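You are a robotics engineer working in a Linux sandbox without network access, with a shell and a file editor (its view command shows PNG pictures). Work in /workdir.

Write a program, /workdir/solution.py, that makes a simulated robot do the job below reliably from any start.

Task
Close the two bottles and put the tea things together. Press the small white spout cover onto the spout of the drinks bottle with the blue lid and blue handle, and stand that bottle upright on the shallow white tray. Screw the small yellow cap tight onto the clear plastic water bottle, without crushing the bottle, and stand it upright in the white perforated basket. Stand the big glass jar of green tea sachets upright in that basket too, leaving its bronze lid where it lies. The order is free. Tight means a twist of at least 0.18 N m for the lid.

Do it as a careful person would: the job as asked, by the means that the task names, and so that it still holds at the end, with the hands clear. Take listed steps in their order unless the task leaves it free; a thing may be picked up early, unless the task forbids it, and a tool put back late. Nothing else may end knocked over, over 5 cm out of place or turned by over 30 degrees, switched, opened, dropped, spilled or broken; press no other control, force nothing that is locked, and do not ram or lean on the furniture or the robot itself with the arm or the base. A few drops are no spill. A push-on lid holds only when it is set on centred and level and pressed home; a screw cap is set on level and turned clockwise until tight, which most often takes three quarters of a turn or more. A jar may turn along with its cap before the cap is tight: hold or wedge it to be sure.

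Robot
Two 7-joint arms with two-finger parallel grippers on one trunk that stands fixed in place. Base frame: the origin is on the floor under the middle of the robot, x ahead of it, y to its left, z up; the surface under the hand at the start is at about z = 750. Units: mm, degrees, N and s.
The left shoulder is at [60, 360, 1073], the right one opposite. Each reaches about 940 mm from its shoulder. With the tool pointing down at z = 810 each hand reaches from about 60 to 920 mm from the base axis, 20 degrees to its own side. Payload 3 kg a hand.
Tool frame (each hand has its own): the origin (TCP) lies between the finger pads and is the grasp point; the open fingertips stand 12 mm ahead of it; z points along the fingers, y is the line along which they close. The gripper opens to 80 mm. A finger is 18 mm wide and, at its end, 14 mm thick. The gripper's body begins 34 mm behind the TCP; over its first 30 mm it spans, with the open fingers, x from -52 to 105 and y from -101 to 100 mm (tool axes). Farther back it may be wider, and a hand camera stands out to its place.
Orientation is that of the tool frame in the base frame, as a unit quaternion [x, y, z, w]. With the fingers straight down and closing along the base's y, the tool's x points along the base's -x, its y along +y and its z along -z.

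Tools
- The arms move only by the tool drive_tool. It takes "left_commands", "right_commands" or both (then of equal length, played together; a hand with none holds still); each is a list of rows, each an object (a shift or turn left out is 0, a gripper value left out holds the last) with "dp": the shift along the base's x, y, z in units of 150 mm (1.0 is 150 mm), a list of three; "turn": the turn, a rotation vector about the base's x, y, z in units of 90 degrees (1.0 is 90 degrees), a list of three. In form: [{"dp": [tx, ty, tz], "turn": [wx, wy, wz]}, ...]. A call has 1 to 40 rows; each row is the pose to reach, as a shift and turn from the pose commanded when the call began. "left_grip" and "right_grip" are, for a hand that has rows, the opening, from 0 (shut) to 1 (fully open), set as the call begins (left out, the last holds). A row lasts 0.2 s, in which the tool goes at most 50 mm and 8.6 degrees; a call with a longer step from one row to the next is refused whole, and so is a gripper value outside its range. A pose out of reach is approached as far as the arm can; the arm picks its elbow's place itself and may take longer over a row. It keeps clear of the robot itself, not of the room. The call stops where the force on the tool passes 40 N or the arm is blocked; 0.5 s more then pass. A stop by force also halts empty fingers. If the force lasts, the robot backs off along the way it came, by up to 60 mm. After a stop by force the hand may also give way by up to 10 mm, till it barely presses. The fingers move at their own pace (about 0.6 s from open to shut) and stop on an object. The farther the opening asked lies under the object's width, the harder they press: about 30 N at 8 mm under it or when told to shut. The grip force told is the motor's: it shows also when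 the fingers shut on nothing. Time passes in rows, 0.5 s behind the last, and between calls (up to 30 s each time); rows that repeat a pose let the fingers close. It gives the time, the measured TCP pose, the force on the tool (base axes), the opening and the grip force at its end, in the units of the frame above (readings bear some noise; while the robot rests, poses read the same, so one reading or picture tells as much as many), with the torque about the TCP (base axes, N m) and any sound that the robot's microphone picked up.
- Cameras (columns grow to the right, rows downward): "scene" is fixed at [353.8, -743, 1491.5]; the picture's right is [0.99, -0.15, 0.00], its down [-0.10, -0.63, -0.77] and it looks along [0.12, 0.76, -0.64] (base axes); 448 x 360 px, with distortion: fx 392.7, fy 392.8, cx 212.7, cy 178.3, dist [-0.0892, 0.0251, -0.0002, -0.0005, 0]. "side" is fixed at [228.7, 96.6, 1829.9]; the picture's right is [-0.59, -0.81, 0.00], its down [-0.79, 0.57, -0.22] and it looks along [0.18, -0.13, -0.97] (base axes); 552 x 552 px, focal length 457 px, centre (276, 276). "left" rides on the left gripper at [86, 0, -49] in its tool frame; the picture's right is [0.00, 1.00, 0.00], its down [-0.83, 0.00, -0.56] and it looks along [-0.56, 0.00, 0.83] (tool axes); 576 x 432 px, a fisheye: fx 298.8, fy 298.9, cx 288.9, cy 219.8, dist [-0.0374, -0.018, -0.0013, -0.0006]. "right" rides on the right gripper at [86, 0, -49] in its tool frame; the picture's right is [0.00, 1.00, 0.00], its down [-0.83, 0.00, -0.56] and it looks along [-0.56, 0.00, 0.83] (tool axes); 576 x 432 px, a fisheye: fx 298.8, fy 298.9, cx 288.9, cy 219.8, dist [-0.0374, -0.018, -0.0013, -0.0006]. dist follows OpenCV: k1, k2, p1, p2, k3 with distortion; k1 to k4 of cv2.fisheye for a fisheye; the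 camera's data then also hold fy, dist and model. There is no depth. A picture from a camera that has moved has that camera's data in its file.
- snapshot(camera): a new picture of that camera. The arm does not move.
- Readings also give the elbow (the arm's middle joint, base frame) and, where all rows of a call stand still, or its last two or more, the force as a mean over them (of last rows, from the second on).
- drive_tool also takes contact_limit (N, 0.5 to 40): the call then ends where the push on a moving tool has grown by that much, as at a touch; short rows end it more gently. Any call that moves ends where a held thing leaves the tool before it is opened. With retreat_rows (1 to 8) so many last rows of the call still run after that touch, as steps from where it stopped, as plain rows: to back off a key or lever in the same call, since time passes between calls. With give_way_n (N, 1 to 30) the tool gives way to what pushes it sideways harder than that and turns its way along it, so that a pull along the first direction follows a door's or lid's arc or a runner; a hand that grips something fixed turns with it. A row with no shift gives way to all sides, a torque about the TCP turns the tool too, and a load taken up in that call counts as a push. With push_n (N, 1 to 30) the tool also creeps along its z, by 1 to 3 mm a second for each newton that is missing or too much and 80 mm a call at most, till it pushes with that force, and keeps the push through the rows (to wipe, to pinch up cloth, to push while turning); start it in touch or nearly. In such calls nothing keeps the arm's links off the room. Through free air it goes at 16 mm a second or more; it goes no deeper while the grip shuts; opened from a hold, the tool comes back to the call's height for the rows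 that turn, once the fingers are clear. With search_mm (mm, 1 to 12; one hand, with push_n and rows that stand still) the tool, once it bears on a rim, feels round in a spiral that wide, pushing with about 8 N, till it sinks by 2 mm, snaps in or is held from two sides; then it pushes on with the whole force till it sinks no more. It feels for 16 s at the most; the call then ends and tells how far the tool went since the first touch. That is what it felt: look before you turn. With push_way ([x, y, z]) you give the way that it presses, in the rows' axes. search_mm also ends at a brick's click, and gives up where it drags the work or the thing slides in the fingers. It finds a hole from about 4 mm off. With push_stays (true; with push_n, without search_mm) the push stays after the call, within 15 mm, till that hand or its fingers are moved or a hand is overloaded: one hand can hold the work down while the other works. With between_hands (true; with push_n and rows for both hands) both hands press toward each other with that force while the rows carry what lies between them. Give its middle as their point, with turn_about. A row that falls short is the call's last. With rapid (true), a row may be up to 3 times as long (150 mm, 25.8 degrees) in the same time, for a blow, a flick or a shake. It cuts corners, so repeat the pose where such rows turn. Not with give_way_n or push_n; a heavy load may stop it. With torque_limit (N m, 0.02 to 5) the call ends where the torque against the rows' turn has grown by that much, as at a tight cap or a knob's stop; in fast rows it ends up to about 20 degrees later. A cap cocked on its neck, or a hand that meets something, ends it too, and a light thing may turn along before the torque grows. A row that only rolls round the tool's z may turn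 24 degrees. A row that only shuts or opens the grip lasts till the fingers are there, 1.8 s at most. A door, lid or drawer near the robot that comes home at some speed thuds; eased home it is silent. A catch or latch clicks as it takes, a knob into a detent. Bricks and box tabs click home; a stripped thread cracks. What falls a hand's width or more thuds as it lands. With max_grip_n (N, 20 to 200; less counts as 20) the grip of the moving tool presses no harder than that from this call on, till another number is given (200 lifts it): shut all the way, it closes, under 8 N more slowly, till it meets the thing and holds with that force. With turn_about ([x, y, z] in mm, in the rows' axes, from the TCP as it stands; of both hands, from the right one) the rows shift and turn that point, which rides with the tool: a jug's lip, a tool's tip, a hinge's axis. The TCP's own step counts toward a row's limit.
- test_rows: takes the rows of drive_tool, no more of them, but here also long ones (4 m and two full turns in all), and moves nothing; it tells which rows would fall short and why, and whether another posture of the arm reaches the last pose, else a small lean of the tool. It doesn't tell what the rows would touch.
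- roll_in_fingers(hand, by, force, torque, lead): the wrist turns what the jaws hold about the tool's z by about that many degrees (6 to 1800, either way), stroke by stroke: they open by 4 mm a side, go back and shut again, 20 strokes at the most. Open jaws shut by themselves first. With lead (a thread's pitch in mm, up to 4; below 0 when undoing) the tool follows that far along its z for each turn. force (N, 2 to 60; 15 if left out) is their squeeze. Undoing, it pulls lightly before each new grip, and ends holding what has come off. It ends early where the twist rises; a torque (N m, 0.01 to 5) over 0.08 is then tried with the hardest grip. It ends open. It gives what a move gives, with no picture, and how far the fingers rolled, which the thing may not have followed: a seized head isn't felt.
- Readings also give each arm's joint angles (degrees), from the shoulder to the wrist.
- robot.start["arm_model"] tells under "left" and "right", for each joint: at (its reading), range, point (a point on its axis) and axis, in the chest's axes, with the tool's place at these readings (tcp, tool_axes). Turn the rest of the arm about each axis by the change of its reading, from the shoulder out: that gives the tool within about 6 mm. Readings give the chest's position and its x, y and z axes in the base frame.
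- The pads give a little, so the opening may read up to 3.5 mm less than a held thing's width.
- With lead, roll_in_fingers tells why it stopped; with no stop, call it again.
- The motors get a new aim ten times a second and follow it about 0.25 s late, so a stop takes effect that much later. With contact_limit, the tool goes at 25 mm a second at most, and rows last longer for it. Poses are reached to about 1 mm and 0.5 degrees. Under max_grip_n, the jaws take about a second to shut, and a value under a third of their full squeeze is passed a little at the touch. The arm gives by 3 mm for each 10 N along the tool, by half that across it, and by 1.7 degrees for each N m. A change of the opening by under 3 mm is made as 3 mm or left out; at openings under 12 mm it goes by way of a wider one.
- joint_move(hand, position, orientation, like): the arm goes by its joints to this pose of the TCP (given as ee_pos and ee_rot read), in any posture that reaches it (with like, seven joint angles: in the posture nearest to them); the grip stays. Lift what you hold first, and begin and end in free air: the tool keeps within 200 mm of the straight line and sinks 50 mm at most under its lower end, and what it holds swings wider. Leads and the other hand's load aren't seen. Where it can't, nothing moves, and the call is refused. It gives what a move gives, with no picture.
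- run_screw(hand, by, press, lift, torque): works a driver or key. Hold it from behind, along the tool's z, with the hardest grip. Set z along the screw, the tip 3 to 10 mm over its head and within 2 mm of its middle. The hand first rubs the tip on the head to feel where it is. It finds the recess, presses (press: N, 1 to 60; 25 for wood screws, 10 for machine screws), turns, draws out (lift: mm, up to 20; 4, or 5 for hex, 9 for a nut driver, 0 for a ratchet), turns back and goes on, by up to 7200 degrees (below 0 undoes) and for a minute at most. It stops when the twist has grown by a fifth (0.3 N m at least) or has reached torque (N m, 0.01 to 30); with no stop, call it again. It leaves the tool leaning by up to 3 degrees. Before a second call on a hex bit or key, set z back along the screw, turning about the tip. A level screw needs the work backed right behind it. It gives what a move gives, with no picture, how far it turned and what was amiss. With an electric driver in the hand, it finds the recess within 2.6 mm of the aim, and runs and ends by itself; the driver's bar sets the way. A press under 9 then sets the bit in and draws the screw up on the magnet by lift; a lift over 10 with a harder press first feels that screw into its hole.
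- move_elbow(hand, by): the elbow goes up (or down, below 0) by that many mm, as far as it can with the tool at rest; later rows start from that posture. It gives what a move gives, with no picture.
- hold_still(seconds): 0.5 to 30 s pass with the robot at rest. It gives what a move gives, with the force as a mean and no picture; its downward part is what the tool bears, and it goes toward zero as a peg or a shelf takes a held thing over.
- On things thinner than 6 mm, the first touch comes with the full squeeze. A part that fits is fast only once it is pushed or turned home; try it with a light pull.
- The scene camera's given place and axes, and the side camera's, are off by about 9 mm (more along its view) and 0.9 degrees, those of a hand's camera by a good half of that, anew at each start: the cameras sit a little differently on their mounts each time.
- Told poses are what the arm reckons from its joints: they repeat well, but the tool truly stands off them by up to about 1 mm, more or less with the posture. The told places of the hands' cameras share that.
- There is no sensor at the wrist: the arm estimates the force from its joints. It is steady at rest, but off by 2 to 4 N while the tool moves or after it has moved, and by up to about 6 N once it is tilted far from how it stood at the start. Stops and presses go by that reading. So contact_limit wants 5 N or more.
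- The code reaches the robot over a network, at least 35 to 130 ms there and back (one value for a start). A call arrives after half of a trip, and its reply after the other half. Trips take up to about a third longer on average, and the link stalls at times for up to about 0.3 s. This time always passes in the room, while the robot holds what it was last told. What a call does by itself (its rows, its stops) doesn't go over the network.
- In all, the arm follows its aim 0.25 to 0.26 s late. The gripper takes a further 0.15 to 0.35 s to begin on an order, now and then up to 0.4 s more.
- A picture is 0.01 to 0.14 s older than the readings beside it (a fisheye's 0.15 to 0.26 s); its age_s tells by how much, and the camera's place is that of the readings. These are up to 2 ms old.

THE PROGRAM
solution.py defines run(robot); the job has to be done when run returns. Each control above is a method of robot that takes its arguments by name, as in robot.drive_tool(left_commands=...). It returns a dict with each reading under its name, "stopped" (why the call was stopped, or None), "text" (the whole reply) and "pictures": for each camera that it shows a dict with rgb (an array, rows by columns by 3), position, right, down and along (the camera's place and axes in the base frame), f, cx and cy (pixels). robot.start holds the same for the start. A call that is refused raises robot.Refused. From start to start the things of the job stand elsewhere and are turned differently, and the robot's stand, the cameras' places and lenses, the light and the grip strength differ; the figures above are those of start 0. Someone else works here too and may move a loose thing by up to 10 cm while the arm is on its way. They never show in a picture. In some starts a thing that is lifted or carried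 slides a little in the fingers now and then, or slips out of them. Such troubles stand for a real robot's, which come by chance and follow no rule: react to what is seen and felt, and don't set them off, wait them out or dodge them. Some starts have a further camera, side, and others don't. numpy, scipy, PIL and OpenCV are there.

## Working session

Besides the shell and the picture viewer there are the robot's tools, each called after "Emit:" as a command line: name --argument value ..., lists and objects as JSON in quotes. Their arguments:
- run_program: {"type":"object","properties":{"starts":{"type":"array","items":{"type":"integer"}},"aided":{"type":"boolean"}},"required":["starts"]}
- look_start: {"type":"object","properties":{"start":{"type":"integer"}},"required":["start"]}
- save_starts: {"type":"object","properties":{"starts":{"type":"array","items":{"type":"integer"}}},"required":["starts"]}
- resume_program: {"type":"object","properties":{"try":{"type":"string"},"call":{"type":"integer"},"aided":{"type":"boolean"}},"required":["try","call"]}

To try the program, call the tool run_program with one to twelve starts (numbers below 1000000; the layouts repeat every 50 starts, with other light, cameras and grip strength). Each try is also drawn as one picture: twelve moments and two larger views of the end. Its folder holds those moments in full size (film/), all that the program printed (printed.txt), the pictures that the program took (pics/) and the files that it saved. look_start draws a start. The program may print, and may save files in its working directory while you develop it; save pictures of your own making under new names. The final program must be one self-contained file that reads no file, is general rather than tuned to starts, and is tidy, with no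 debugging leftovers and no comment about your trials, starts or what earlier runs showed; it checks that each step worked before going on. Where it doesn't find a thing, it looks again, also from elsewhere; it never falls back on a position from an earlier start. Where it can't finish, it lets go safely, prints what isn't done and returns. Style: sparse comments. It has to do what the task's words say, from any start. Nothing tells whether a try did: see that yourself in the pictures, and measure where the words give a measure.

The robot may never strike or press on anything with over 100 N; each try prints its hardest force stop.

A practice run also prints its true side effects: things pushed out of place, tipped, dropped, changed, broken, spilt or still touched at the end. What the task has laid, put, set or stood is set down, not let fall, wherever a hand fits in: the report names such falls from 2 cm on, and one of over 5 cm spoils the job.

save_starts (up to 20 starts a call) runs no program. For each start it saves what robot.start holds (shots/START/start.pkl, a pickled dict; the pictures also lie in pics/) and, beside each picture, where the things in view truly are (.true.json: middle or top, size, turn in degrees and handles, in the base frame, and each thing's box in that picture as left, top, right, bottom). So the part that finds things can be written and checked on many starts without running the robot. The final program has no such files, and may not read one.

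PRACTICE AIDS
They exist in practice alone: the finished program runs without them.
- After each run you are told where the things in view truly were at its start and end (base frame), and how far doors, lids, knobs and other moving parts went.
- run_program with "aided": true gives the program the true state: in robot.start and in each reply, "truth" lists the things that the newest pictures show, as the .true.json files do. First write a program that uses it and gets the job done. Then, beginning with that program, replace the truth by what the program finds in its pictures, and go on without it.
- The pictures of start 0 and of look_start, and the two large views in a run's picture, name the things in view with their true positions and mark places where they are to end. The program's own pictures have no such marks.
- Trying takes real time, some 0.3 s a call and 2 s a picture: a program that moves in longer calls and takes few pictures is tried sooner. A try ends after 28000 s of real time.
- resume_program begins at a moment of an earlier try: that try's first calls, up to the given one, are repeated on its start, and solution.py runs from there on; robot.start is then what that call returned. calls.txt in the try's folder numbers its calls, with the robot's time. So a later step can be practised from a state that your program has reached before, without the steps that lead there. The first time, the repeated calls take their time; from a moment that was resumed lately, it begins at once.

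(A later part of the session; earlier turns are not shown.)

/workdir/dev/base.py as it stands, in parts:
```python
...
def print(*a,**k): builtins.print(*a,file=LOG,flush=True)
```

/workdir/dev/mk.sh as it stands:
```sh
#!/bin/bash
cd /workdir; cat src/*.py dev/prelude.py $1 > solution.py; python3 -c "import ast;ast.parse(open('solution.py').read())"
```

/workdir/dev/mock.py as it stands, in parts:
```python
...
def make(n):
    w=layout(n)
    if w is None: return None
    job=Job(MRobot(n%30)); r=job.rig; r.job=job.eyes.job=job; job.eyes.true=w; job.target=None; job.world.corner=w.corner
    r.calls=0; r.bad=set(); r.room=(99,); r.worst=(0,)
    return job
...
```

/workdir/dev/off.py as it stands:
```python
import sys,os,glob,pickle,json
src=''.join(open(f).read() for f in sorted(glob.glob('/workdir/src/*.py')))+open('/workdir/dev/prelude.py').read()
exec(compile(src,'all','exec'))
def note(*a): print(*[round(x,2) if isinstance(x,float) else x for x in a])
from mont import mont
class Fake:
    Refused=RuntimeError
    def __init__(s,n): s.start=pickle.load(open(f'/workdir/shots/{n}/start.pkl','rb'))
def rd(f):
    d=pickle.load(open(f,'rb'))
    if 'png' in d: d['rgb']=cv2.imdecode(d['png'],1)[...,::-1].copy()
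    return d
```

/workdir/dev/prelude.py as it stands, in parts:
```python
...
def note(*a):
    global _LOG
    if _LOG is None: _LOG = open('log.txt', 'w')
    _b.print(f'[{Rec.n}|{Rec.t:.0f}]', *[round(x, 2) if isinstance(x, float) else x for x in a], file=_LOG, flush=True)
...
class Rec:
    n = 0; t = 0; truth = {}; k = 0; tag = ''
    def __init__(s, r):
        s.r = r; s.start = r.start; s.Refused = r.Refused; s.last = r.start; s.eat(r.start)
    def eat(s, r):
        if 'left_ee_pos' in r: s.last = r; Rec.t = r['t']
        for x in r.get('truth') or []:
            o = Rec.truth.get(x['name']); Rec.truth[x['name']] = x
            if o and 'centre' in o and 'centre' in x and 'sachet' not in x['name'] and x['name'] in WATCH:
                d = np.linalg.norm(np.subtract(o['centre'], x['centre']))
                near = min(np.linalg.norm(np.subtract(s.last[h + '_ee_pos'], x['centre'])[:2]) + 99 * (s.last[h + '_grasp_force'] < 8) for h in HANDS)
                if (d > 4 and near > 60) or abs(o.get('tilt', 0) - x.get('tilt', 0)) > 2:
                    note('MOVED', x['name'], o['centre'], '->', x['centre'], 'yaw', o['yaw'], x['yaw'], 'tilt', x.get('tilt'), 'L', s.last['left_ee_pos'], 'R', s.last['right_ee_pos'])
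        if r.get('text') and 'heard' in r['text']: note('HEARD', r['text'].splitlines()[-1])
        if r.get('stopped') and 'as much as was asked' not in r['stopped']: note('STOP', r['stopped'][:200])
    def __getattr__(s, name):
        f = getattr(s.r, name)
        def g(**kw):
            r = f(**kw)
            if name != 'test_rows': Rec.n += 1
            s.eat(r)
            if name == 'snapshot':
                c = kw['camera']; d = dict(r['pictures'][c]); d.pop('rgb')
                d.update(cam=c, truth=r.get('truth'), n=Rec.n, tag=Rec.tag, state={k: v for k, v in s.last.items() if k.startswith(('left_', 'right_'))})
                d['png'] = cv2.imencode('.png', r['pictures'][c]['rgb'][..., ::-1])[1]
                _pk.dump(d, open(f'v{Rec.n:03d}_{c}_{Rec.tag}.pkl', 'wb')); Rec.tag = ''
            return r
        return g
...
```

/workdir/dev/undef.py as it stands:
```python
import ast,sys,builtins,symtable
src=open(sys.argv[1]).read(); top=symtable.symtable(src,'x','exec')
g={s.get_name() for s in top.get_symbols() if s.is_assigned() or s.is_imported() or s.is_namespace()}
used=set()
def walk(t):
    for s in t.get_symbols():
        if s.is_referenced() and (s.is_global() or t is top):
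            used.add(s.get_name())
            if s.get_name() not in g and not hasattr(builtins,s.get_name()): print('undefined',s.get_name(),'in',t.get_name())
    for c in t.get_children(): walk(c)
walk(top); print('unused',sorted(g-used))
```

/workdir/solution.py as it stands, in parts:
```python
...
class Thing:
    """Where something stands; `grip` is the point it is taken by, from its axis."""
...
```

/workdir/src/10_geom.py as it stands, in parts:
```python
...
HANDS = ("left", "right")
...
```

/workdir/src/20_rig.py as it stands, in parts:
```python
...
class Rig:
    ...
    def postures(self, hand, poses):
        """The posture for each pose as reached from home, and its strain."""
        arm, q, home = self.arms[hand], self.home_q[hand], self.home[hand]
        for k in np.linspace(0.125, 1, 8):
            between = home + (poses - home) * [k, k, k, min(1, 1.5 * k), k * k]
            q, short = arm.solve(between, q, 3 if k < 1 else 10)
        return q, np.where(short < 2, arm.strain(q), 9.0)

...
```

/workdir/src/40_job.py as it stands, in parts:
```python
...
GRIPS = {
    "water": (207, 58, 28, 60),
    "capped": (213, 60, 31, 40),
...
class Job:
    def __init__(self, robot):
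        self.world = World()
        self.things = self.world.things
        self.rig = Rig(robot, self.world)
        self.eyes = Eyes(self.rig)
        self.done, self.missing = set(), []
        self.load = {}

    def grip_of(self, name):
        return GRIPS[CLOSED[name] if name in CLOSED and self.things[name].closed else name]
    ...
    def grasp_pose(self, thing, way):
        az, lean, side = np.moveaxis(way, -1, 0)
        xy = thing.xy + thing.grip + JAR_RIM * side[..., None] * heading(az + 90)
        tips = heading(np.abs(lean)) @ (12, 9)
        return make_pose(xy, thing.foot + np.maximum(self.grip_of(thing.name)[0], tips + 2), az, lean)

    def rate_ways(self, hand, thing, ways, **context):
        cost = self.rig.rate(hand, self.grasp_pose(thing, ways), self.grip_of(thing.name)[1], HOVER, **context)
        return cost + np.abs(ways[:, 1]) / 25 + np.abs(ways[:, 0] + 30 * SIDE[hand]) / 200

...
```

```bash
cd /workdir/dev; cat > r5.py <<'EOF'
from mock import *
print('real', [(int(t['water'].xy[0]),*(t['water'].xy-d).astype(int).tolist()) for t,d in map(truth,range(30)) if t['water']])
for n in (128,144,111,133,135):
    job=make(n); w=job.eyes.true; job.world.things.update(w.things); job.world.litter=w.litter; rig=job.rig
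    for h in HANDS: rig.state=dict(rig.state,**{h+'_joint angles':np.degrees(rig.postures(h,rig.parked[h][None])[0][0])})
    d=w.corner-(250,445); t=job.things['water']
    print(n,d,{k:(t.xy-d).round() for k,t in job.things.items() if k in('water','blue','tray','basket')})
    for k in('jar','blue'): del job.things[k]
    for h in HANDS:
        ways=job.ways(h,'water'); c=job.rate_ways(h,t,ways,target='water'); print('  ',h,np.isfinite(c).sum(),c.min().round(2),ways[c.argmin()], 'reach only',(rig.postures(h,job.grasp_pose(t,ways))[1]<0.9).sum())
EOF
python3 r5.py
```

```text
real [(823, 823, -7), (889, 839, 114), (840, 840, -15), (772, 722, 174), (903, 803, 191), (777, 827, 242), (750, 650, 95), (864, 814, 82), (795, 695, 169), (925, 825, 137), (942, 842, 230), (813, 813, 153), (931, 831, 240), (820, 670, 182), (907, 757, 158), (887, 737, 110), (807, 757, 80), (966, 816, 250), (866, 866, -65), (779, 829, 210), (829, 779, 86), (873, 773, 110), (806, 806, 238), (823, 723, 185), (746, 796, 180), (800, 700, 195), (776, 826, 229), (733, 683, 201), (696, 546, -41), (731, 781, 120)]
128 [100.   0.] {'basket': array([ 328., -344.]), 'tray': array([403., 272.]), 'water': array([857., -14.]), 'blue': array([ 569., -172.])}
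   left 0 inf [-210.  -60.    0.] reach only 0
   right 0 inf [210. -60.   0.] reach only 0
144 [100. -50.] {'basket': array([ 340., -330.]), 'tray': array([352., 310.]), 'water': array([862.,   1.]), 'blue': array([ 620., -229.])}
   left 0 inf [-210.  -60.    0.] reach only 0
   right 0 inf [210. -60.   0.] reach only 0
111 [150.   0.] {'basket': array([ 371., -116.]), 'tray': array([379., 141.]), 'water': array([844., 233.]), 'blue': array([ 661., -225.])}
   left 0 inf [-210.  -60.    0.] reach only 0
   right 0 inf [210. -60.   0.] reach only 0
133 [150.  50.] {'basket': array([ 364., -295.]), 'tray': array([330.,  86.]), 'water': array([835., 254.]), 'blue': array([ 613., -172.])}
   left 0 inf [-210.  -60.    0.] reach only 10
   right 0 inf [210. -60.   0.] reach only 0
135 [150.   0.] {'basket': array([ 464., -149.]), 'tray': array([454., 323.]), 'water': array([848., 214.]), 'blue': array([ 680., -220.])}
   left 0 inf [-210.  -60.    0.] reach only 0
   right 0 inf [210. -60.   0.] reach only 0
```

```bash
cd /workdir && sed -i 's/"water": (207, 58, 28, 60)/"water": (207, 58, 28, 70)/' src/40_job.py && python3 - <<'EOF'
p='dev/prelude.py'; s=open(p).read()
s=s.replace("if r.get('text') and 'heard' in r['text']: note('HEARD', r['text'].splitlines()[-1])","if r.get('text') and 'heard' in r['text']: note('HEARD', [l for l in r['text'].splitlines() if 'heard' in l])")
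s=s.replace("                _pk.dump(d,","                d['job'] = dump_job(Rec.job)\n                _pk.dump(d,")
s=s.replace("n = 0; t = 0;","job = None; n = 0; t = 0;")
s+='''def dump_job(j):
    if j is None: return None
    return dict(things={k: dict(vars(t)) for k, t in j.things.items()}, corner=j.world.corner, litter=j.world.litter, done=set(j.done), load=dict(j.load),
                cams={h: dict(vars(c)) for h, c in j.eyes.cameras.items()}, table=None if j.eyes.table is None else np.packbits(j.eyes.table), angles=dict(j.rig.angles))
def load_job(j, d):
    for k, t in d['things'].items(): j.things[k] = Thing(k, t['xy']); vars(j.things[k]).update(t)
    j.world.corner, j.world.litter, j.done, j.load = d['corner'], d['litter'], d['done'], d['load']; j.rig.angles.update(d['angles'])
    for h, c in d['cams'].items(): vars(j.eyes.cameras[h]).update(c)
    sh = j.eyes.chart.xy.shape[:2]; j.eyes.table = np.unpackbits(d['table'])[:sh[0] * sh[1]].reshape(sh) > 0
'''
open(p,'w').write(s)
p='src/40_job.py'; s=open(p).read()
s=s.replace("        self.load = {}\n","        self.load = {}\n        Rec.job = self  #D\n")
open(p,'w').write(s)
EOF
dev/mk.sh dev/empty.py; python3 dev/undef.py solution.py
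```

```text
unused ['_time', 'load_job', 'run']
```

Emit:
run_program --starts '[9,10,11,12,13,14,15,16]' --aided true

```text
start 9: the program ran to its end; ended at 597 s after 257 calls; force stops 0; side effects: none; picture: runs/020_start9/film.png
truly, at the start (base frame, mm): blue bottle lid middle [781.0, -305.0, 920.0], turned 134.0 degrees; water bottle middle [925.0, 87.0, 856.0], turned -98.0 degrees; blue drinks bottle middle [768.0, -290.0, 831.0], turned 134.0 degrees; shallow white tray middle [506.0, 52.0, 761.0], turned -100.0 degrees; white basket top [560.0, -250.0, 753.0], turned -90.0 degrees; big glass jar middle [805.0, -89.0, 850.0], turned -90.0 degrees; green bag of rice crackers middle [845.0, -570.0, 1145.0], turned -88.0 degrees; white plastic basket middle [560.0, -250.0, 790.0], turned -90.0 degrees; controller thumb stick middle [738.0, -430.0, 802.0], turned to 0.0 degrees (shut 0.0, open 22.0); controller grip button middle [679.0, -418.0, 770.0], slid to -0.0 (shut 0.0, open 3.0); game controller middle [689.0, -424.0, 773.0], turned -88.0 degrees; white spout cover middle [640.0, -10.0, 765.0], turned -90.0 degrees; tall carton inner long flap middle [876.0, 341.0, 1288.0], turned to 168.3 degrees (shut 0.0, open 175.0)
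truly, at the end (base frame, mm): blue bottle lid middle [508.0, 52.0, 924.0], turned 133.0 degrees; water bottle middle [557.0, -320.0, 859.0], turned -114.0 degrees; blue drinks bottle middle [495.0, 67.0, 835.0], turned 133.0 degrees; shallow white tray middle [506.0, 52.0, 761.0], turned -100.0 degrees; white basket top [560.0, -250.0, 753.0], turned -90.0 degrees; big glass jar middle [561.0, -207.0, 853.0], turned -92.0 degrees; lid middle [557.0, -320.0, 963.0], turned -179.0 degrees
truly, parts that move: controller thumb stick turns from 0 (shut) to 22 (open) degrees: 0 at the start, 0 to 0 on the way, 0 at the end; controller grip button slides from 0 (shut) to 3 (open) mm: -0 at the start, -0 to -0 on the way, -0 at the end; tall carton inner long flap turns from 0 (shut) to 175 (open) degrees: 168.3 at the start, 168.3 to 168.3 on the way, 168.3 at the end; tall carton near short flap turns from 0 (shut) to 175 (open) degrees: -0 at the start, -0 to -0 on the way, -0 at the end; controller menu button slides from 0 (shut) to 1 (open) mm: -0 at the start, -0 to -0 on the way, -0 at the end; controller power button slides from 0 (shut) to 1 (open) mm: -0 at the start, -0 to -0 on the way, -0 at the end; phone side key slides from 0 (shut) to 1 (open) mm: -0 at the start, -0 to -0 on the way, -0 at the end

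start 10: the program ran to its end; ended at 111 s after 42 calls; force stops 0; side effects: none; picture: runs/020_start10/film.png
truly, at the start (base frame, mm): blue bottle lid middle [736.0, -249.0, 920.0], turned 45.0 degrees; water bottle middle [942.0, 230.0, 856.0], turned -71.0 degrees; blue drinks bottle middle [751.0, -236.0, 831.0], turned 45.0 degrees; shallow white tray middle [466.0, 161.0, 761.0], turned -84.0 degrees; white basket top [441.0, -198.0, 753.0], turned -83.0 degrees; big glass jar middle [805.0, -38.0, 850.0], turned -90.0 degrees; green bag of rice crackers middle [846.0, -520.0, 1145.0], turned -88.0 degrees; controller thumb stick middle [738.0, -380.0, 802.0], turned to 0.0 degrees (shut 0.0, open 22.0); controller grip button middle [679.0, -368.0, 770.0], slid to -0.0 (shut 0.0, open 3.0); game controller middle [689.0, -374.0, 773.0], turned -88.0 degrees; big parcel middle [849.0, -595.0, 1015.0], turned -93.0 degrees; lid middle [680.0, 150.0, 756.0], turned -90.0 degrees; white plastic basket middle [441.0, -198.0, 790.0], turned -83.0 degrees; white spout cover middle [640.0, 40.0, 765.0], turned -90.0 degrees; tea sachet middle [773.0, -43.0, 822.0], turned -79.0 degrees; tea sachet middle [816.0, -67.0, 818.0], turned 31.0 degrees
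truly, at the end (base frame, mm): blue bottle lid middle [736.0, -249.0, 920.0], turned 45.0 degrees; water bottle middle [599.0, 320.0, 856.0], turned -100.0 degrees; blue drinks bottle middle [751.0, -236.0, 831.0], turned 45.0 degrees; shallow white tray middle [466.0, 161.0, 761.0], turned -84.0 degrees; white basket top [441.0, -198.0, 753.0], turned -83.0 degrees; big glass jar middle [805.0, -38.0, 850.0], turned -90.0 degrees; pink phone middle [739.0, 301.0, 755.0], turned -87.0 degrees; lid middle [680.0, 150.0, 756.0], turned -90.0 degrees; biscuit tub lid middle [917.0, 389.0, 1025.0], turned -90.0 degrees; biscuit tub middle [917.0, 389.0, 966.0], turned -90.0 degrees; low brown carton middle [841.0, 533.0, 826.0], turned -96.0 degrees; white spout cover middle [640.0, 40.0, 765.0], turned -90.0 degrees; tall open carton middle [898.0, 553.0, 1091.0], turned -98.0 degrees; red pen middle [988.0, 366.0, 961.0], turned -86.0 degrees; tall carton inner long flap middle [876.0, 391.0, 1288.0], turned to 168.3 degrees (shut 0.0, open 175.0); tall carton near short flap middle [784.0, 569.0, 1276.0], turned to -0.0 degrees (shut 0.0, open 175.0)
truly, parts that move: controller thumb stick turns from 0 (shut) to 22 (open) degrees: 0 at the start, 0 to 0 on the way, 0 at the end; controller grip button slides from 0 (shut) to 3 (open) mm: -0 at the start, -0 to -0 on the way, -0 at the end; tall carton inner long flap turns from 0 (shut) to 175 (open) degrees: 168.3 at the start, 168.3 to 168.3 on the way, 168.3 at the end; controller menu button slides from 0 (shut) to 1 (open) mm: -0 at the start, -0 to -0 on the way, -0 at the end; controller power button slides from 0 (shut) to 1 (open) mm: -0 at the start, -0 to -0 on the way, -0 at the end; tall carton near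 short flap turns from 0 (shut) to 175 (open) degrees: -0 at the start, -0 to -0 on the way, -0 at the end
setback (screw the cap tight onto the water bottle): there is no clear way for the left hand
setback (clear the hands): there is no clear way for the left hand
setback (clear the hands): there is no clear way for the left hand
setback (clear the hands): there is no clear way for the left hand
setback (clear the hands): there is no clear way for the left hand
not done: screw the cap tight onto the water bottle
not done: stand the jar in the basket
not done: stand the water bottle in the basket
not done: stand the drinks bottle on the tray
not done: press the cover onto the spout

start 11: the program ran to its end; ended at 617 s after 269 calls; force stops 0; side effects: none; picture: runs/020_start11/film.png
truly, at the start (base frame, mm): blue bottle lid middle [703.0, -183.0, 920.0], turned -123.0 degrees; water bottle middle [813.0, 153.0, 856.0], turned -93.0 degrees; blue drinks bottle middle [691.0, -199.0, 831.0], turned -123.0 degrees; shallow white tray middle [460.0, 141.0, 761.0], turned 7.0 degrees; white basket top [378.0, -156.0, 753.0], turned -29.0 degrees; big glass jar middle [705.0, -38.0, 850.0], turned -90.0 degrees; green bag of rice crackers middle [746.0, -520.0, 1145.0], turned -88.0 degrees; biscuit tub lid middle [817.0, 389.0, 1025.0], turned -90.0 degrees; biscuit tub middle [817.0, 389.0, 966.0], turned -90.0 degrees; big parcel middle [749.0, -595.0, 1015.0], turned -93.0 degrees; pink pen cap middle [915.0, 328.0, 1012.0], turned -90.0 degrees; red pen cap middle [898.0, 385.0, 999.0], turned -86.0 degrees; red pen middle [888.0, 366.0, 961.0], turned -86.0 degrees; black marker middle [908.0, 363.0, 963.0], turned -85.0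 degrees; black marker cap middle [922.0, 380.0, 1003.0], turned -85.0 degrees; clear pen holder middle [897.0, 359.0, 947.0], turned -98.0 degrees
truly, at the end (base frame, mm): blue bottle lid middle [463.0, 144.0, 924.0], turned -123.0 degrees; water bottle middle [447.0, 319.0, 856.0], turned -93.0 degrees; blue drinks bottle middle [451.0, 128.0, 835.0], turned -123.0 degrees; shallow white tray middle [460.0, 141.0, 761.0], turned 7.0 degrees; white basket top [378.0, -156.0, 753.0], turned -29.0 degrees; big glass jar middle [417.0, -178.0, 853.0], turned -90.0 degrees
truly, parts that move: controller thumb stick turns from 0 (shut) to 22 (open) degrees: 0 at the start, 0 to 0 on the way, 0 at the end; controller menu button slides from 0 (shut) to 1 (open) mm: -0 at the start, -0 to -0 on the way, -0 at the end; controller power button slides from 0 (shut) to 1 (open) mm: -0 at the start, -0 to -0 on the way, -0 at the end; controller grip button slides from 0 (shut) to 3 (open) mm: -0 at the start, -0 to -0 on the way, -0 at the end; phone side key slides from 0 (shut) to 1 (open) mm: -0 at the start, -0 to -0 on the way, -0 at the end
setback (screw the cap tight onto the water bottle): there is no clear way for the right hand
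setback (screw the cap tight onto the water bottle): there is no clear way for the right hand
setback (screw the cap tight onto the water bottle): there is no room to work on the water bottle
setback (screw the cap tight onto the water bottle): there is no room to work on the water bottle
setback (screw the cap tight onto the water bottle): there is no room to work on the water bottle
not done: screw the cap tight onto the water bottle
not done: stand the water bottle in the basket

start 12: the program ran to its end; ended at 677 s after 289 calls; force stops 0; side effects: none; picture: runs/020_start12/film.png
truly, at the start (base frame, mm): blue bottle lid middle [757.0, -194.0, 920.0], turned 124.0 degrees; water bottle middle [931.0, 290.0, 856.0], turned -98.0 degrees; blue drinks bottle middle [747.0, -177.0, 831.0], turned 124.0 degrees; shallow white tray middle [533.0, 404.0, 761.0], turned -41.0 degrees; white basket top [439.0, -221.0, 753.0], turned -79.0 degrees; big glass jar middle [805.0, 11.0, 850.0], turned -90.0 degrees; tall carton inner long flap middle [876.0, 441.0, 1288.0], turned to 168.3 degrees (shut 0.0, open 175.0); biscuit tub lid middle [917.0, 439.0, 1025.0], turned -90.0 degrees; white plastic basket middle [439.0, -221.0, 790.0], turned -79.0 degrees; biscuit tub middle [917.0, 439.0, 966.0], turned -90.0 degrees; tall carton near short flap middle [784.0, 618.0, 1276.0], turned to -0.0 degrees (shut 0.0, open 175.0); lid middle [680.0, 200.0, 756.0], turned -90.0 degrees; pink pen cap middle [1015.0, 378.0, 1012.0], turned -90.0 degrees; green bag of rice crackers middle [845.0, -470.0, 1145.0], turned -88.0 degrees; controller grip button middle [679.0, -318.0, 770.0], slid to -0.0 (shut 0.0, open 3.0); red pen cap middle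 [998.0, 435.0, 999.0], turned -86.0 degrees
truly, at the end (base frame, mm): blue bottle lid middle [757.0, -194.0, 920.0], turned 124.0 degrees; water bottle middle [452.0, -289.0, 859.0], turned -114.0 degrees; blue drinks bottle middle [747.0, -177.0, 831.0], turned 124.0 degrees; shallow white tray middle [533.0, 404.0, 761.0], turned -41.0 degrees; white basket top [439.0, -221.0, 753.0], turned -79.0 degrees; big glass jar middle [431.0, -176.0, 853.0], turned -92.0 degrees; lid middle [452.0, -289.0, 963.0], turned -86.0 degrees
truly, parts that move: tall carton inner long flap turns from 0 (shut) to 175 (open) degrees: 168.3 at the start, 168.3 to 168.3 on the way, 168.3 at the end; tall carton near short flap turns from 0 (shut) to 175 (open) degrees: -0 at the start, -0 to -0 on the way, -0 at the end; controller grip button slides from 0 (shut) to 3 (open) mm: -0 at the start, -0 to -0 on the way, -0 at the end; controller thumb stick turns from 0 (shut) to 22 (open) degrees: 0 at the start, 0 to 0 on the way, 0 at the end; controller menu button slides from 0 (shut) to 1 (open) mm: -0 at the start, -0 to -0 on the way, -0 at the end; controller power button slides from 0 (shut) to 1 (open) mm: -0 at the start, -0 to -0 on the way, -0 at the end
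setback (stand the drinks bottle on the tray): the blue isn't where it was
setback (stand the drinks bottle on the tray): the blue isn't where it was
setback (stand the drinks bottle on the tray): the blue isn't where it was
setback (stand the drinks bottle on the tray): the blue isn't where it was
setback (stand the drinks bottle on the tray): the blue isn't where it was
not done: stand the drinks bottle on the tray
not done: press the cover onto the spout

start 13: the program ran to its end; ended at 734 s after 318 calls; force stops 0; side effects: none; picture: runs/020_start13/film.png
truly, at the start (base frame, mm): blue bottle lid middle [787.0, -165.0, 920.0], turned -121.0 degrees; water bottle middle [820.0, 232.0, 856.0], turned 144.0 degrees; blue drinks bottle middle [776.0, -181.0, 831.0], turned -121.0 degrees; shallow white tray middle [512.0, 145.0, 761.0], turned -137.0 degrees; white basket top [542.0, -82.0, 753.0], turned -176.0 degrees; big glass jar middle [855.0, 12.0, 850.0], turned -90.0 degrees; controller grip button middle [729.0, -318.0, 770.0], slid to -0.0 (shut 0.0, open 3.0); white plastic basket middle [542.0, -82.0, 790.0], turned -176.0 degrees; controller thumb stick middle [788.0, -330.0, 802.0], turned to 0.0 degrees (shut 0.0, open 22.0); game controller middle [739.0, -324.0, 773.0], turned -88.0 degrees; biscuit tub lid middle [967.0, 439.0, 1025.0], turned -90.0 degrees; lid middle [730.0, 200.0, 756.0], turned -90.0 degrees; biscuit tub middle [967.0, 439.0, 966.0], turned -90.0 degrees; white spout cover middle [690.0, 90.0, 765.0], turned -90.0 degrees; pink phone middle [789.0, 351.0, 755.0], turned -87.0 degrees; big white box middle [791.0, -535.0, 827.0], turned -92.0 degrees
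truly, at the end (base frame, mm): blue bottle lid middle [787.0, -165.0, 920.0], turned -121.0 degrees; water bottle middle [475.0, -83.0, 859.0], turned 145.0 degrees; blue drinks bottle middle [776.0, -181.0, 831.0], turned -121.0 degrees; shallow white tray middle [512.0, 145.0, 761.0], turned -137.0 degrees; white basket top [542.0, -82.0, 753.0], turned -176.0 degrees; big glass jar middle [587.0, -79.0, 853.0], turned -83.0 degrees
truly, parts that move: controller grip button slides from 0 (shut) to 3 (open) mm: -0 at the start, -0 to -0 on the way, -0 at the end; controller thumb stick turns from 0 (shut) to 22 (open) degrees: 0 at the start, 0 to 0 on the way, 0 at the end; controller menu button slides from 0 (shut) to 1 (open) mm: -0 at the start, -0 to -0 on the way, -0 at the end; controller power button slides from 0 (shut) to 1 (open) mm: -0 at the start, -0 to -0 on the way, -0 at the end; phone side key slides from 0 (shut) to 1 (open) mm: -0 at the start, -0 to -0 on the way, -0 at the end; tall carton inner long flap turns from 0 (shut) to 175 (open) degrees: 168.3 at the start, 168.3 to 168.3 on the way, 168.3 at the end
setback (stand the jar in the basket): the jar isn't where it was
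setback (stand the drinks bottle on the tray): the blue isn't where it was
setback (stand the drinks bottle on the tray): the blue isn't where it was
setback (stand the drinks bottle on the tray): the blue isn't where it was
setback (stand the drinks bottle on the tray): the blue isn't where it was
setback (stand the drinks bottle on the tray): the blue isn't where it was
not done: stand the drinks bottle on the tray
not done: press the cover onto the spout

start 14: the program ran to its end; ended at 672 s after 288 calls; force stops 0; side effects: none; picture: runs/020_start14/film.png
truly, at the start (base frame, mm): blue bottle lid middle [788.0, -215.0, 920.0], turned -62.0 degrees; water bottle middle [907.0, 158.0, 856.0], turned 22.0 degrees; blue drinks bottle middle [796.0, -234.0, 831.0], turned -62.0 degrees; shallow white tray middle [549.0, 251.0, 761.0], turned -89.0 degrees; white basket top [481.0, -339.0, 753.0], turned -93.0 degrees; big glass jar middle [855.0, -38.0, 850.0], turned -90.0 degrees; green bag of rice crackers middle [896.0, -520.0, 1145.0], turned -88.0 degrees; white spout cover middle [690.0, 40.0, 765.0], turned -90.0 degrees; lid middle [730.0, 150.0, 756.0], turned -90.0 degrees; white plastic basket middle [481.0, -339.0, 790.0], turned -93.0 degrees; controller power button middle [768.0, -371.0, 796.0], slid to -0.0 (shut 0.0, open 1.0)
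truly, at the end (base frame, mm): blue bottle lid middle [552.0, 255.0, 924.0], turned -62.0 degrees; water bottle middle [483.0, -271.0, 859.0], turned 21.0 degrees; blue drinks bottle middle [560.0, 237.0, 835.0], turned -62.0 degrees; shallow white tray middle [549.0, 251.0, 761.0], turned -89.0 degrees; white basket top [481.0, -339.0, 753.0], turned -93.0 degrees; big glass jar middle [479.0, -384.0, 853.0], turned -47.0 degrees; lid middle [483.0, -271.0, 963.0], turned -91.0 degrees; tea sachet middle [439.0, -406.0, 822.0], turned 122.0 degrees; tea sachet middle [448.0, -395.0, 822.0], turned -43.0 degrees; tea sachet middle [453.0, -362.0, 821.0], turned -114.0 degrees; tea sachet middle [476.0, -381.0, 822.0], turned 115.0 degrees; tea sachet middle [507.0, -398.0, 821.0], turned 73.0 degrees; tea sachet middle [490.0, -370.0, 819.0], turned 75.0 degrees; tea sachet middle [501.0, -374.0, 821.0], turned 68.0 degrees
truly, parts that move: controller power button slides from 0 (shut) to 1 (open) mm: -0 at the start, -0 to -0 on the way, -0 at the end; tall carton inner long flap turns from 0 (shut) to 175 (open) degrees: 168.3 at the start, 168.3 to 168.3 on the way, 168.3 at the end; controller menu button slides from 0 (shut) to 1 (open) mm: -0 at the start, -0 to -0 on the way, -0 at the end; controller thumb stick turns from 0 (shut) to 22 (open) degrees: 0 at the start, 0 to 0 on the way, 0 at the end; controller grip button slides from 0 (shut) to 3 (open) mm: -0 at the start, -0 to -0 on the way, -0 at the end
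setback (stand the jar in the basket): the jar isn't where it was
setback (stand the jar in the basket): the jar isn't where it was

start 15: the program ran to its end; ended at 679 s after 297 calls; force stops 0; side effects: none; picture: runs/020_start15/film.png
truly, at the start (base frame, mm): blue bottle lid middle [719.0, -30.0, 920.0], turned 174.0 degrees; water bottle middle [887.0, 160.0, 856.0], turned 103.0 degrees; blue drinks bottle middle [699.0, -27.0, 831.0], turned 174.0 degrees; shallow white tray middle [507.0, 318.0, 761.0], turned -82.0 degrees; white basket top [521.0, -249.0, 753.0], turned -84.0 degrees; big glass jar middle [855.0, 11.0, 850.0], turned -90.0 degrees; white plastic basket middle [521.0, -249.0, 790.0], turned -84.0 degrees; lid middle [730.0, 200.0, 756.0], turned -90.0 degrees; white spout cover middle [690.0, 90.0, 765.0], turned -90.0 degrees; controller grip button middle [729.0, -318.0, 770.0], slid to -0.0 (shut 0.0, open 3.0); pink phone middle [789.0, 351.0, 755.0], turned -87.0 degrees
truly, at the end (base frame, mm): blue bottle lid middle [510.0, 316.0, 924.0], turned 174.0 degrees; water bottle middle [515.0, -184.0, 859.0], turned 96.0 degrees; blue drinks bottle middle [490.0, 319.0, 835.0], turned 174.0 degrees; shallow white tray middle [507.0, 318.0, 761.0], turned -82.0 degrees; white basket top [521.0, -249.0, 753.0], turned -84.0 degrees; big glass jar middle [528.0, -295.0, 853.0], turned -85.0 degrees; white spout cover middle [508.0, 323.0, 939.0], turned -91.0 degrees
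truly, parts that move: controller grip button slides from 0 (shut) to 3 (open) mm: -0 at the start, -0 to -0 on the way, -0 at the end; tall carton inner long flap turns from 0 (shut) to 175 (open) degrees: 168.3 at the start, 168.3 to 168.3 on the way, 168.3 at the end; controller thumb stick turns from 0 (shut) to 22 (open) degrees: 0 at the start, 0 to 0 on the way, 0 at the end; controller menu button slides from 0 (shut) to 1 (open) mm: -0 at the start, -0 to -0 on the way, -0 at the end; controller power button slides from 0 (shut) to 1 (open) mm: -0 at the start, -0 to -0 on the way, -0 at the end
setback (stand the jar in the basket): the jar isn't where it was
setback (stand the jar in the basket): the jar isn't where it was

start 16: the program ran to its end; ended at 755 s after 331 calls; force stops 0; side effects: none; picture: runs/020_start16/film.png
truly, at the start (base frame, mm): blue bottle lid middle [740.0, -280.0, 920.0], turned 157.0 degrees; water bottle middle [807.0, 30.0, 856.0], turned -154.0 degrees; blue drinks bottle middle [722.0, -271.0, 831.0], turned 157.0 degrees; shallow white tray middle [418.0, 217.0, 761.0], turned -50.0 degrees; white basket top [407.0, -147.0, 753.0], turned 86.0 degrees; big glass jar middle [755.0, -88.0, 850.0], turned -90.0 degrees; tall carton inner long flap middle [826.0, 341.0, 1288.0], turned to 168.3 degrees (shut 0.0, open 175.0); biscuit tub lid middle [867.0, 339.0, 1025.0], turned -90.0 degrees; green bag of rice crackers middle [796.0, -570.0, 1145.0], turned -88.0 degrees; biscuit tub middle [867.0, 339.0, 966.0], turned -90.0 degrees; tall carton near short flap middle [734.0, 519.0, 1276.0], turned to -0.0 degrees (shut 0.0, open 175.0); lid middle [630.0, 100.0, 756.0], turned -90.0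 degrees; pink phone middle [689.0, 251.0, 755.0], turned -87.0 degrees; pink pen cap middle [965.0, 278.0, 1012.0], turned -90.0 degrees; white spout cover middle [590.0, -10.0, 765.0], turned -90.0 degrees; controller thumb stick middle [688.0, -430.0, 802.0], turned to 0.0 degrees (shut 0.0, open 22.0)
truly, at the end (base frame, mm): blue bottle lid middle [418.0, 219.0, 924.0], turned 157.0 degrees; water bottle middle [404.0, -215.0, 859.0], turned -155.0 degrees; blue drinks bottle middle [400.0, 227.0, 835.0], turned 157.0 degrees; shallow white tray middle [418.0, 217.0, 761.0], turned -50.0 degrees; white basket top [407.0, -147.0, 753.0], turned 86.0 degrees; big glass jar middle [408.0, -103.0, 853.0], turned -78.0 degrees; lid middle [404.0, -215.0, 963.0], turned -1.0 degrees; white spout cover middle [418.0, 226.0, 939.0], turned 132.0 degrees
truly, parts that move: tall carton inner long flap turns from 0 (shut) to 175 (open) degrees: 168.3 at the start, 168.3 to 168.3 on the way, 168.3 at the end; tall carton near short flap turns from 0 (shut) to 175 (open) degrees: -0 at the start, -0 to -0 on the way, -0 at the end; controller thumb stick turns from 0 (shut) to 22 (open) degrees: 0 at the start, 0 to 0 on the way, 0 at the end; controller grip button slides from 0 (shut) to 3 (open) mm: -0 at the start, -0 to -0 on the way, -0 at the end; controller menu button slides from 0 (shut) to 1 (open) mm: -0 at the start, -0 to -0 on the way, -0 at the end; controller power button slides from 0 (shut) to 1 (open) mm: -0 at the start, -0 to -0 on the way, -0 at the end
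setback (press the cover onto the spout): the blue isn't where it was
setback (press the cover onto the spout): the blue isn't where it was
setback (press the cover onto the spout): the blue isn't where it was
```

```bash
cd /workdir; ls; wc -l src/*.py; ls runs | tail -20; cat src/10_geom.py
```

```text
dev
pics
runs
shots
solution.py
src
start0
view
  272 src/10_geom.py
  277 src/20_rig.py
   90 src/25_view.py
   82 src/27_outline.py
   71 src/28_calib.py
  275 src/30_eyes.py
  485 src/40_job.py
 1552 total
016_start1
016_start2
016_start3
016_start4
016_start5
016_start6
016_start7
016_start8
017_start1
017_start5
018_start5
019_start5
020_start10
020_start11
020_start12
020_start13
020_start14
020_start15
020_start16
020_start9
"""Close the two bottles and put the tea things together. Units: mm, degrees, N.

A hand pose is [x, y, z, heading, lean]: the tool leans from straight down toward
its heading, so the line along which the fingers close always stays level.
"""
from collections import Counter
from contextlib import contextmanager, suppress
from itertools import combinations, islice

import cv2
import numpy as np
from scipy.optimize import least_squares
from scipy.sparse import csr_matrix
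from scipy.sparse.csgraph import dijkstra
from scipy.spatial import cKDTree
from scipy.spatial.transform import Rotation

TABLE = 750.0
HANDS = ("left", "right")
SIDE = {"left": 1, "right": -1}
OTHER = {"left": "right", "right": "left"}
UP = np.array([0.0, 0, 1, 0, 0])

# Upright things as stacks of (radius, height of the top).
ROUND = {
    "water": [(33, 145), (26, 170), (17, 216)],
    "jar": [(63, 162), (51, 175), (42, 200)],
    "blue": [(43, 172), (20, 194)],
    "cap": [(16, 13)],
    "cover": [(12, 31)],
}
# Open containers as (length, width, height of the rim, height of the floor).
BOXES = {"basket": (287, 199, 81, 3), "tray": (170, 110, 22, 4)}
JAR_RIM = 39.0
MOUTH_Z = 213.0
LID_Z, SPOUT_Z = 171.0, 193.0
SPOUT = (2.7, -7.3)

# Room to leave for the clutter round the work area, from the table's near left corner:
# (x from, x to, y from, y to, height of the underside, height of the top).
CLUTTER = [
    (355, 900, -105, 300, 0, 155),
    (520, 900, -102, 300, 0, 290),
    (610, 900, -125, 300, 0, 290),
    (375, 900, -10, 300, 0, 545),
    (355, 730, -115, 300, 510, 565),
    (660, 900, -460, -125, 0, 125),
    (280, 900, -1300, -880, 0, 160),
    (290, 900, -1300, -880, 0, 420),
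    (845, 1000, -1500, 500, 0, 1000),
]


class Setback(Exception):
    """A step didn't go as planned and has to be tried afresh."""


def unit(v):
    return v / np.linalg.norm(v, axis=-1, keepdims=True)


def heading(angle):
    a = np.radians(angle)
    return np.stack([np.cos(a), np.sin(a)], -1)


def turned(xy, angle):
    c, s = np.moveaxis(heading(angle), -1, 0)
    x, y = np.moveaxis(np.asarray(xy, float), -1, 0)
    return np.stack([c * x - s * y, s * x + c * y], -1)


def wrap(angle, period=360.0):
    return (angle + period / 2) % period - period / 2


def tool_axes(pose):
    ca, sa = np.moveaxis(heading(pose[..., 3]), -1, 0)
    ct, st = np.moveaxis(heading(pose[..., 4]), -1, 0)
    rows = [[-ca * ct, -sa, ca * st], [-sa * ct, ca, sa * st], [-st, 0 * st, -ct]]
    return np.stack([np.stack(r, -1) for r in rows], -2)


def make_pose(xy, z, az, lean=0.0):
    xy = np.asarray(xy, float)
    return np.stack(np.broadcast_arrays(xy[..., 0], xy[..., 1], z, az, lean), -1).astype(float)


def at_height(xy, z):
    return make_pose(xy, z, 0)[..., :3]


def mesh(*axes):
    return np.stack(np.meshgrid(*axes, indexing="ij"), -1).reshape(-1, len(axes)).astype(float)


def sample_path(points, step, turn):
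    out = []
    for a, b in zip(points[:-1], points[1:]):
        n = max(1, int(np.ceil(max(np.linalg.norm((b - a)[:3]) / step, np.linalg.norm((b - a)[3:]) / turn))))
        out.extend(a + (b - a) * k / n for k in range(1, n + 1))
    return np.array(out)


# Balls (x, y, z, radius) that cover the hand, in the tool frame.
HAND_BALLS = np.array(
    [(0, y, z, r) for y in (-80, -40, 0, 40, 80) for z, r in ((-56, 25), (-86, 30))]
    + [(91, 0, -65, 21), (55, 0, -80, 12), (-40, 0, -60, 21), (0, 0, -132, 48)]
    + [(x, y, -135, 26) for x in (-20, 20) for y in (-70, 70)], float)


def finger_balls(gap):
    return np.array([(0, s * (gap / 2 + y), z, r) for s in (-1, 1) for y, z, r in ((7, 3, 10), (16, -21, 13))])


def place_balls(poses, balls):
    return poses[..., None, :3] + np.einsum("...ij,bj->...bi", tool_axes(poses), balls[:, :3])


class Arm:
    """Kinematics of one arm and balls that cover its links."""

    def __init__(self, model, chest):
        self.rest = np.radians(model["at"])
        self.low, self.high = np.radians(model["range"]).T
        self.points = np.array(model["point"], float) + chest
        self.axes = unit(np.array(model["axis"], float))
        self.tcp = np.array(model["tcp"], float) + chest
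        self.tool = Rotation.from_matrix(np.array(model["tool_axes"]).T).as_matrix()
        self.cross = np.cross(np.eye(3), self.axes[:, None])
        shoulder, _, upper, elbow, wrist = self.points[:5]
        hinge, inward = (a * np.sign(-a[1] * shoulder[1]) for a in self.axes[[3, 5]])
        fore = self.axes[4] * np.sign(self.axes[4] @ (wrist - elbow))
        balls = [(2, shoulder + (upper - shoulder) * k, 66) for k in (0.3, 0.55, 0.8)]
        balls += [(3, elbow + hinge * k, 62) for k in (-55, 0, 55)]
        balls += [(4, wrist - fore * k + inward * s, r) for k, s, r in
                  ((300, 0, 62), (240, 0, 62), (180, 45, 52), (125, 88, 36), (70, 88, 38), (0, 70, 60))]
        balls += [(5, wrist, 58)]
        balls += [(5, self.tcp - self.tool[:, 2] * k, r) for k, r in ((255, 50), (215, 54), (170, 48))]
        balls += [(6, self.tcp + self.tool @ b[:3], b[3]) for b in HAND_BALLS]
        self.link, self.centres, self.radii = (np.array(c) for c in zip(*balls))

    def frames(self, q):
        d = (q - self.rest)[..., None, None]
        joint = np.eye(3) + np.sin(d) * self.cross + (1 - np.cos(d)) * (self.cross @ self.cross)
        rot, shift = np.empty(joint.shape), np.empty(joint.shape[:-1])
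        r, t = np.eye(3), np.zeros(3)
        for i, p in enumerate(self.points):
            j = joint[..., i, :, :]
            t = t + (r @ (p - j @ p)[..., None])[..., 0]
            r = r @ j
            rot[..., i, :, :], shift[..., i, :] = r, t
        return rot, shift

    def balls(self, q):
        rot, shift = self.frames(q)
        return (rot[..., self.link, :, :] @ self.centres[..., None])[..., 0] + shift[..., self.link, :]

    def solve(self, poses, q, rounds=12):
        """Joint angles near q for each pose, and how far each falls short."""
        goal = tool_axes(poses)
        q = np.array(np.broadcast_to(q, (len(poses), 7)))
        for k in range(rounds + 1):
            rot, shift = self.frames(q)
            tcp = rot[:, 6] @ self.tcp + shift[:, 6]
            twist = Rotation.from_matrix(goal @ (rot[:, 6] @ self.tool).transpose(0, 2, 1)).as_rotvec()
            error = np.c_[poses[:, :3] - tcp, 300 * twist]
            short = np.linalg.norm(error, axis=1)
            if k == rounds or short.max() < 0.5:
                return q, short
            axes = (rot @ self.axes[..., None])[..., 0]
            points = (rot @ self.points[..., None])[..., 0] + shift
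            jac = np.concatenate([np.cross(axes, tcp[:, None] - points), 300 * axes], 2)
            eased = jac * np.clip(np.minimum(q - self.low, self.high - q) / 0.25, 0.05, 1)[..., None]
            error *= np.minimum(1, 120 / (short + 1e-9))[:, None]
            step = eased @ np.linalg.solve(jac.transpose(0, 2, 1) @ eased + 400 * np.eye(6), error[..., None])
            q = np.clip(q + step[..., 0], self.low, self.high)

    def strain(self, q):
        """0 for an easy posture, 1 at full stretch or at a joint's end."""
        spare = np.degrees(np.minimum(q - self.low, self.high - q)).min(-1)
        return np.maximum(np.clip((60 - np.degrees(q[..., 3])) / 28, 0, 2), np.clip((24 - spare) / 20, 0, 2))


class Thing:
    """Where something stands; `grip` is the point it is taken by, from its axis."""

    def __init__(self, name, xy, yaw=0.0, foot=TABLE, grip=(0.0, 0.0), closed=False):
        self.name, self.yaw, self.foot, self.closed = name, float(yaw), float(foot), closed
        self.xy, self.grip = np.array(xy, float), np.array(grip, float)

    def pose(self):
        return make_pose(self.xy, self.foot, self.yaw)

    def columns(self):
        """Upright cylinders (x, y, radius, top) round the thing."""
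        out = [(*self.xy, r, self.foot + h) for r, h in ROUND[self.name]]
        if self.name == "blue":
            out.append((*(self.xy + 64 * heading(self.yaw)), 22, self.foot + 155))
        return out

    def hulls(self):
        """Corners of convex bodies that enclose the thing."""
        if self.name in BOXES:
            length, width, height, _ = BOXES[self.name]
            rings = [(self.xy + turned(mesh((-1, 1), (-1, 1)) * (length / 2 + 5, width / 2 + 5), self.yaw), TABLE + height)]
        else:
            rings = [((x, y) + (r + 6) * heading(np.arange(0, 360, 30)), top) for x, y, r, top in self.columns()]
        return [np.r_[at_height(ring, self.foot), at_height(ring, top + 3)] for ring, top in rings]

    def local(self, xy):
        return turned(np.asarray(xy) - self.xy, -self.yaw)

    def contains(self, xy, radius=0.0):
        return bool((np.abs(self.local(xy)) < np.array(BOXES[self.name][:2]) / 2 - radius).all())


class Solids:
    """Upright rounded boxes: (x, y, yaw, half length, half width, rounding, bottom, top)."""

    def __init__(self, rows):
        rows = np.array(rows, float).reshape(-1, 8)
        self.x, self.y, yaw, self.hx, self.hy, self.rounding, self.bottom, self.top = rows.T
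        self.cos, self.sin = heading(yaw).T

    def plan_distance(self, xy):
        dx, dy = xy[..., :1] - self.x, xy[..., 1:2] - self.y
        u = np.abs(self.cos * dx + self.sin * dy) - self.hx
        v = np.abs(self.cos * dy - self.sin * dx) - self.hy
        return np.hypot(np.maximum(u, 0), np.maximum(v, 0)) + np.minimum(np.maximum(u, v), 0) - self.rounding

    def gap(self, centres, radii):
        """Least distance from each set of balls to the solids."""
        d = self.plan_distance(centres)
        h = np.maximum(centres[..., 2:] - self.top, self.bottom - centres[..., 2:])
        dist = np.hypot(np.maximum(d, 0), np.maximum(h, 0)) + np.minimum(np.maximum(d, h), 0)
        return (dist.min(-1) - radii).min(-1)


class World:
    """What is known of the table and the things on it."""

    def __init__(self):
        self.things = {}
        self.corner = None
        self.litter = []

    def solids(self, without=(), extra=()):
        rows = []
        for t in [t for t in self.things.values() if t.name not in without] + list(extra):
            if t.name in BOXES:
                length, width, height, _ = BOXES[t.name]
                rows.append((*t.xy, t.yaw, length / 2 - 15, width / 2 - 15, 15, 0, TABLE + height))
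            else:
                rows += [(x, y, 0, 0, 0, r, 0, top) for x, y, r, top in t.columns()]
        return Solids(rows + self.litter + self.clutter())

    def clutter(self):
        cx, cy = self.corner
        return [(cx + (x0 + x1) / 2, cy + (y0 + y1) / 2, 0, (x1 - x0) / 2, (y1 - y0) / 2, 0, TABLE + z0, TABLE + z1)
                for x0, x1, y0, y1, z0, z1 in CLUTTER]

    def floor(self, xy):
        """The height of what a thing at this place stands on."""
        return TABLE + sum(BOXES[box][3] for box in BOXES if box in self.things and self.things[box].contains(xy))

    def free_spots(self, radius, without=(), step=25):
        """Places on the bare table with room for a thing of this radius, and the room to spare."""
        cx, cy = self.corner
        spots = mesh(np.arange(cx + radius + 40, cx + 640, step), np.arange(cy - 850, cy - radius - 50, step))
        spare = self.solids(without).plan_distance(spots).min(-1) - radius
        return spots[spare > 20], spare[spare > 20]
```

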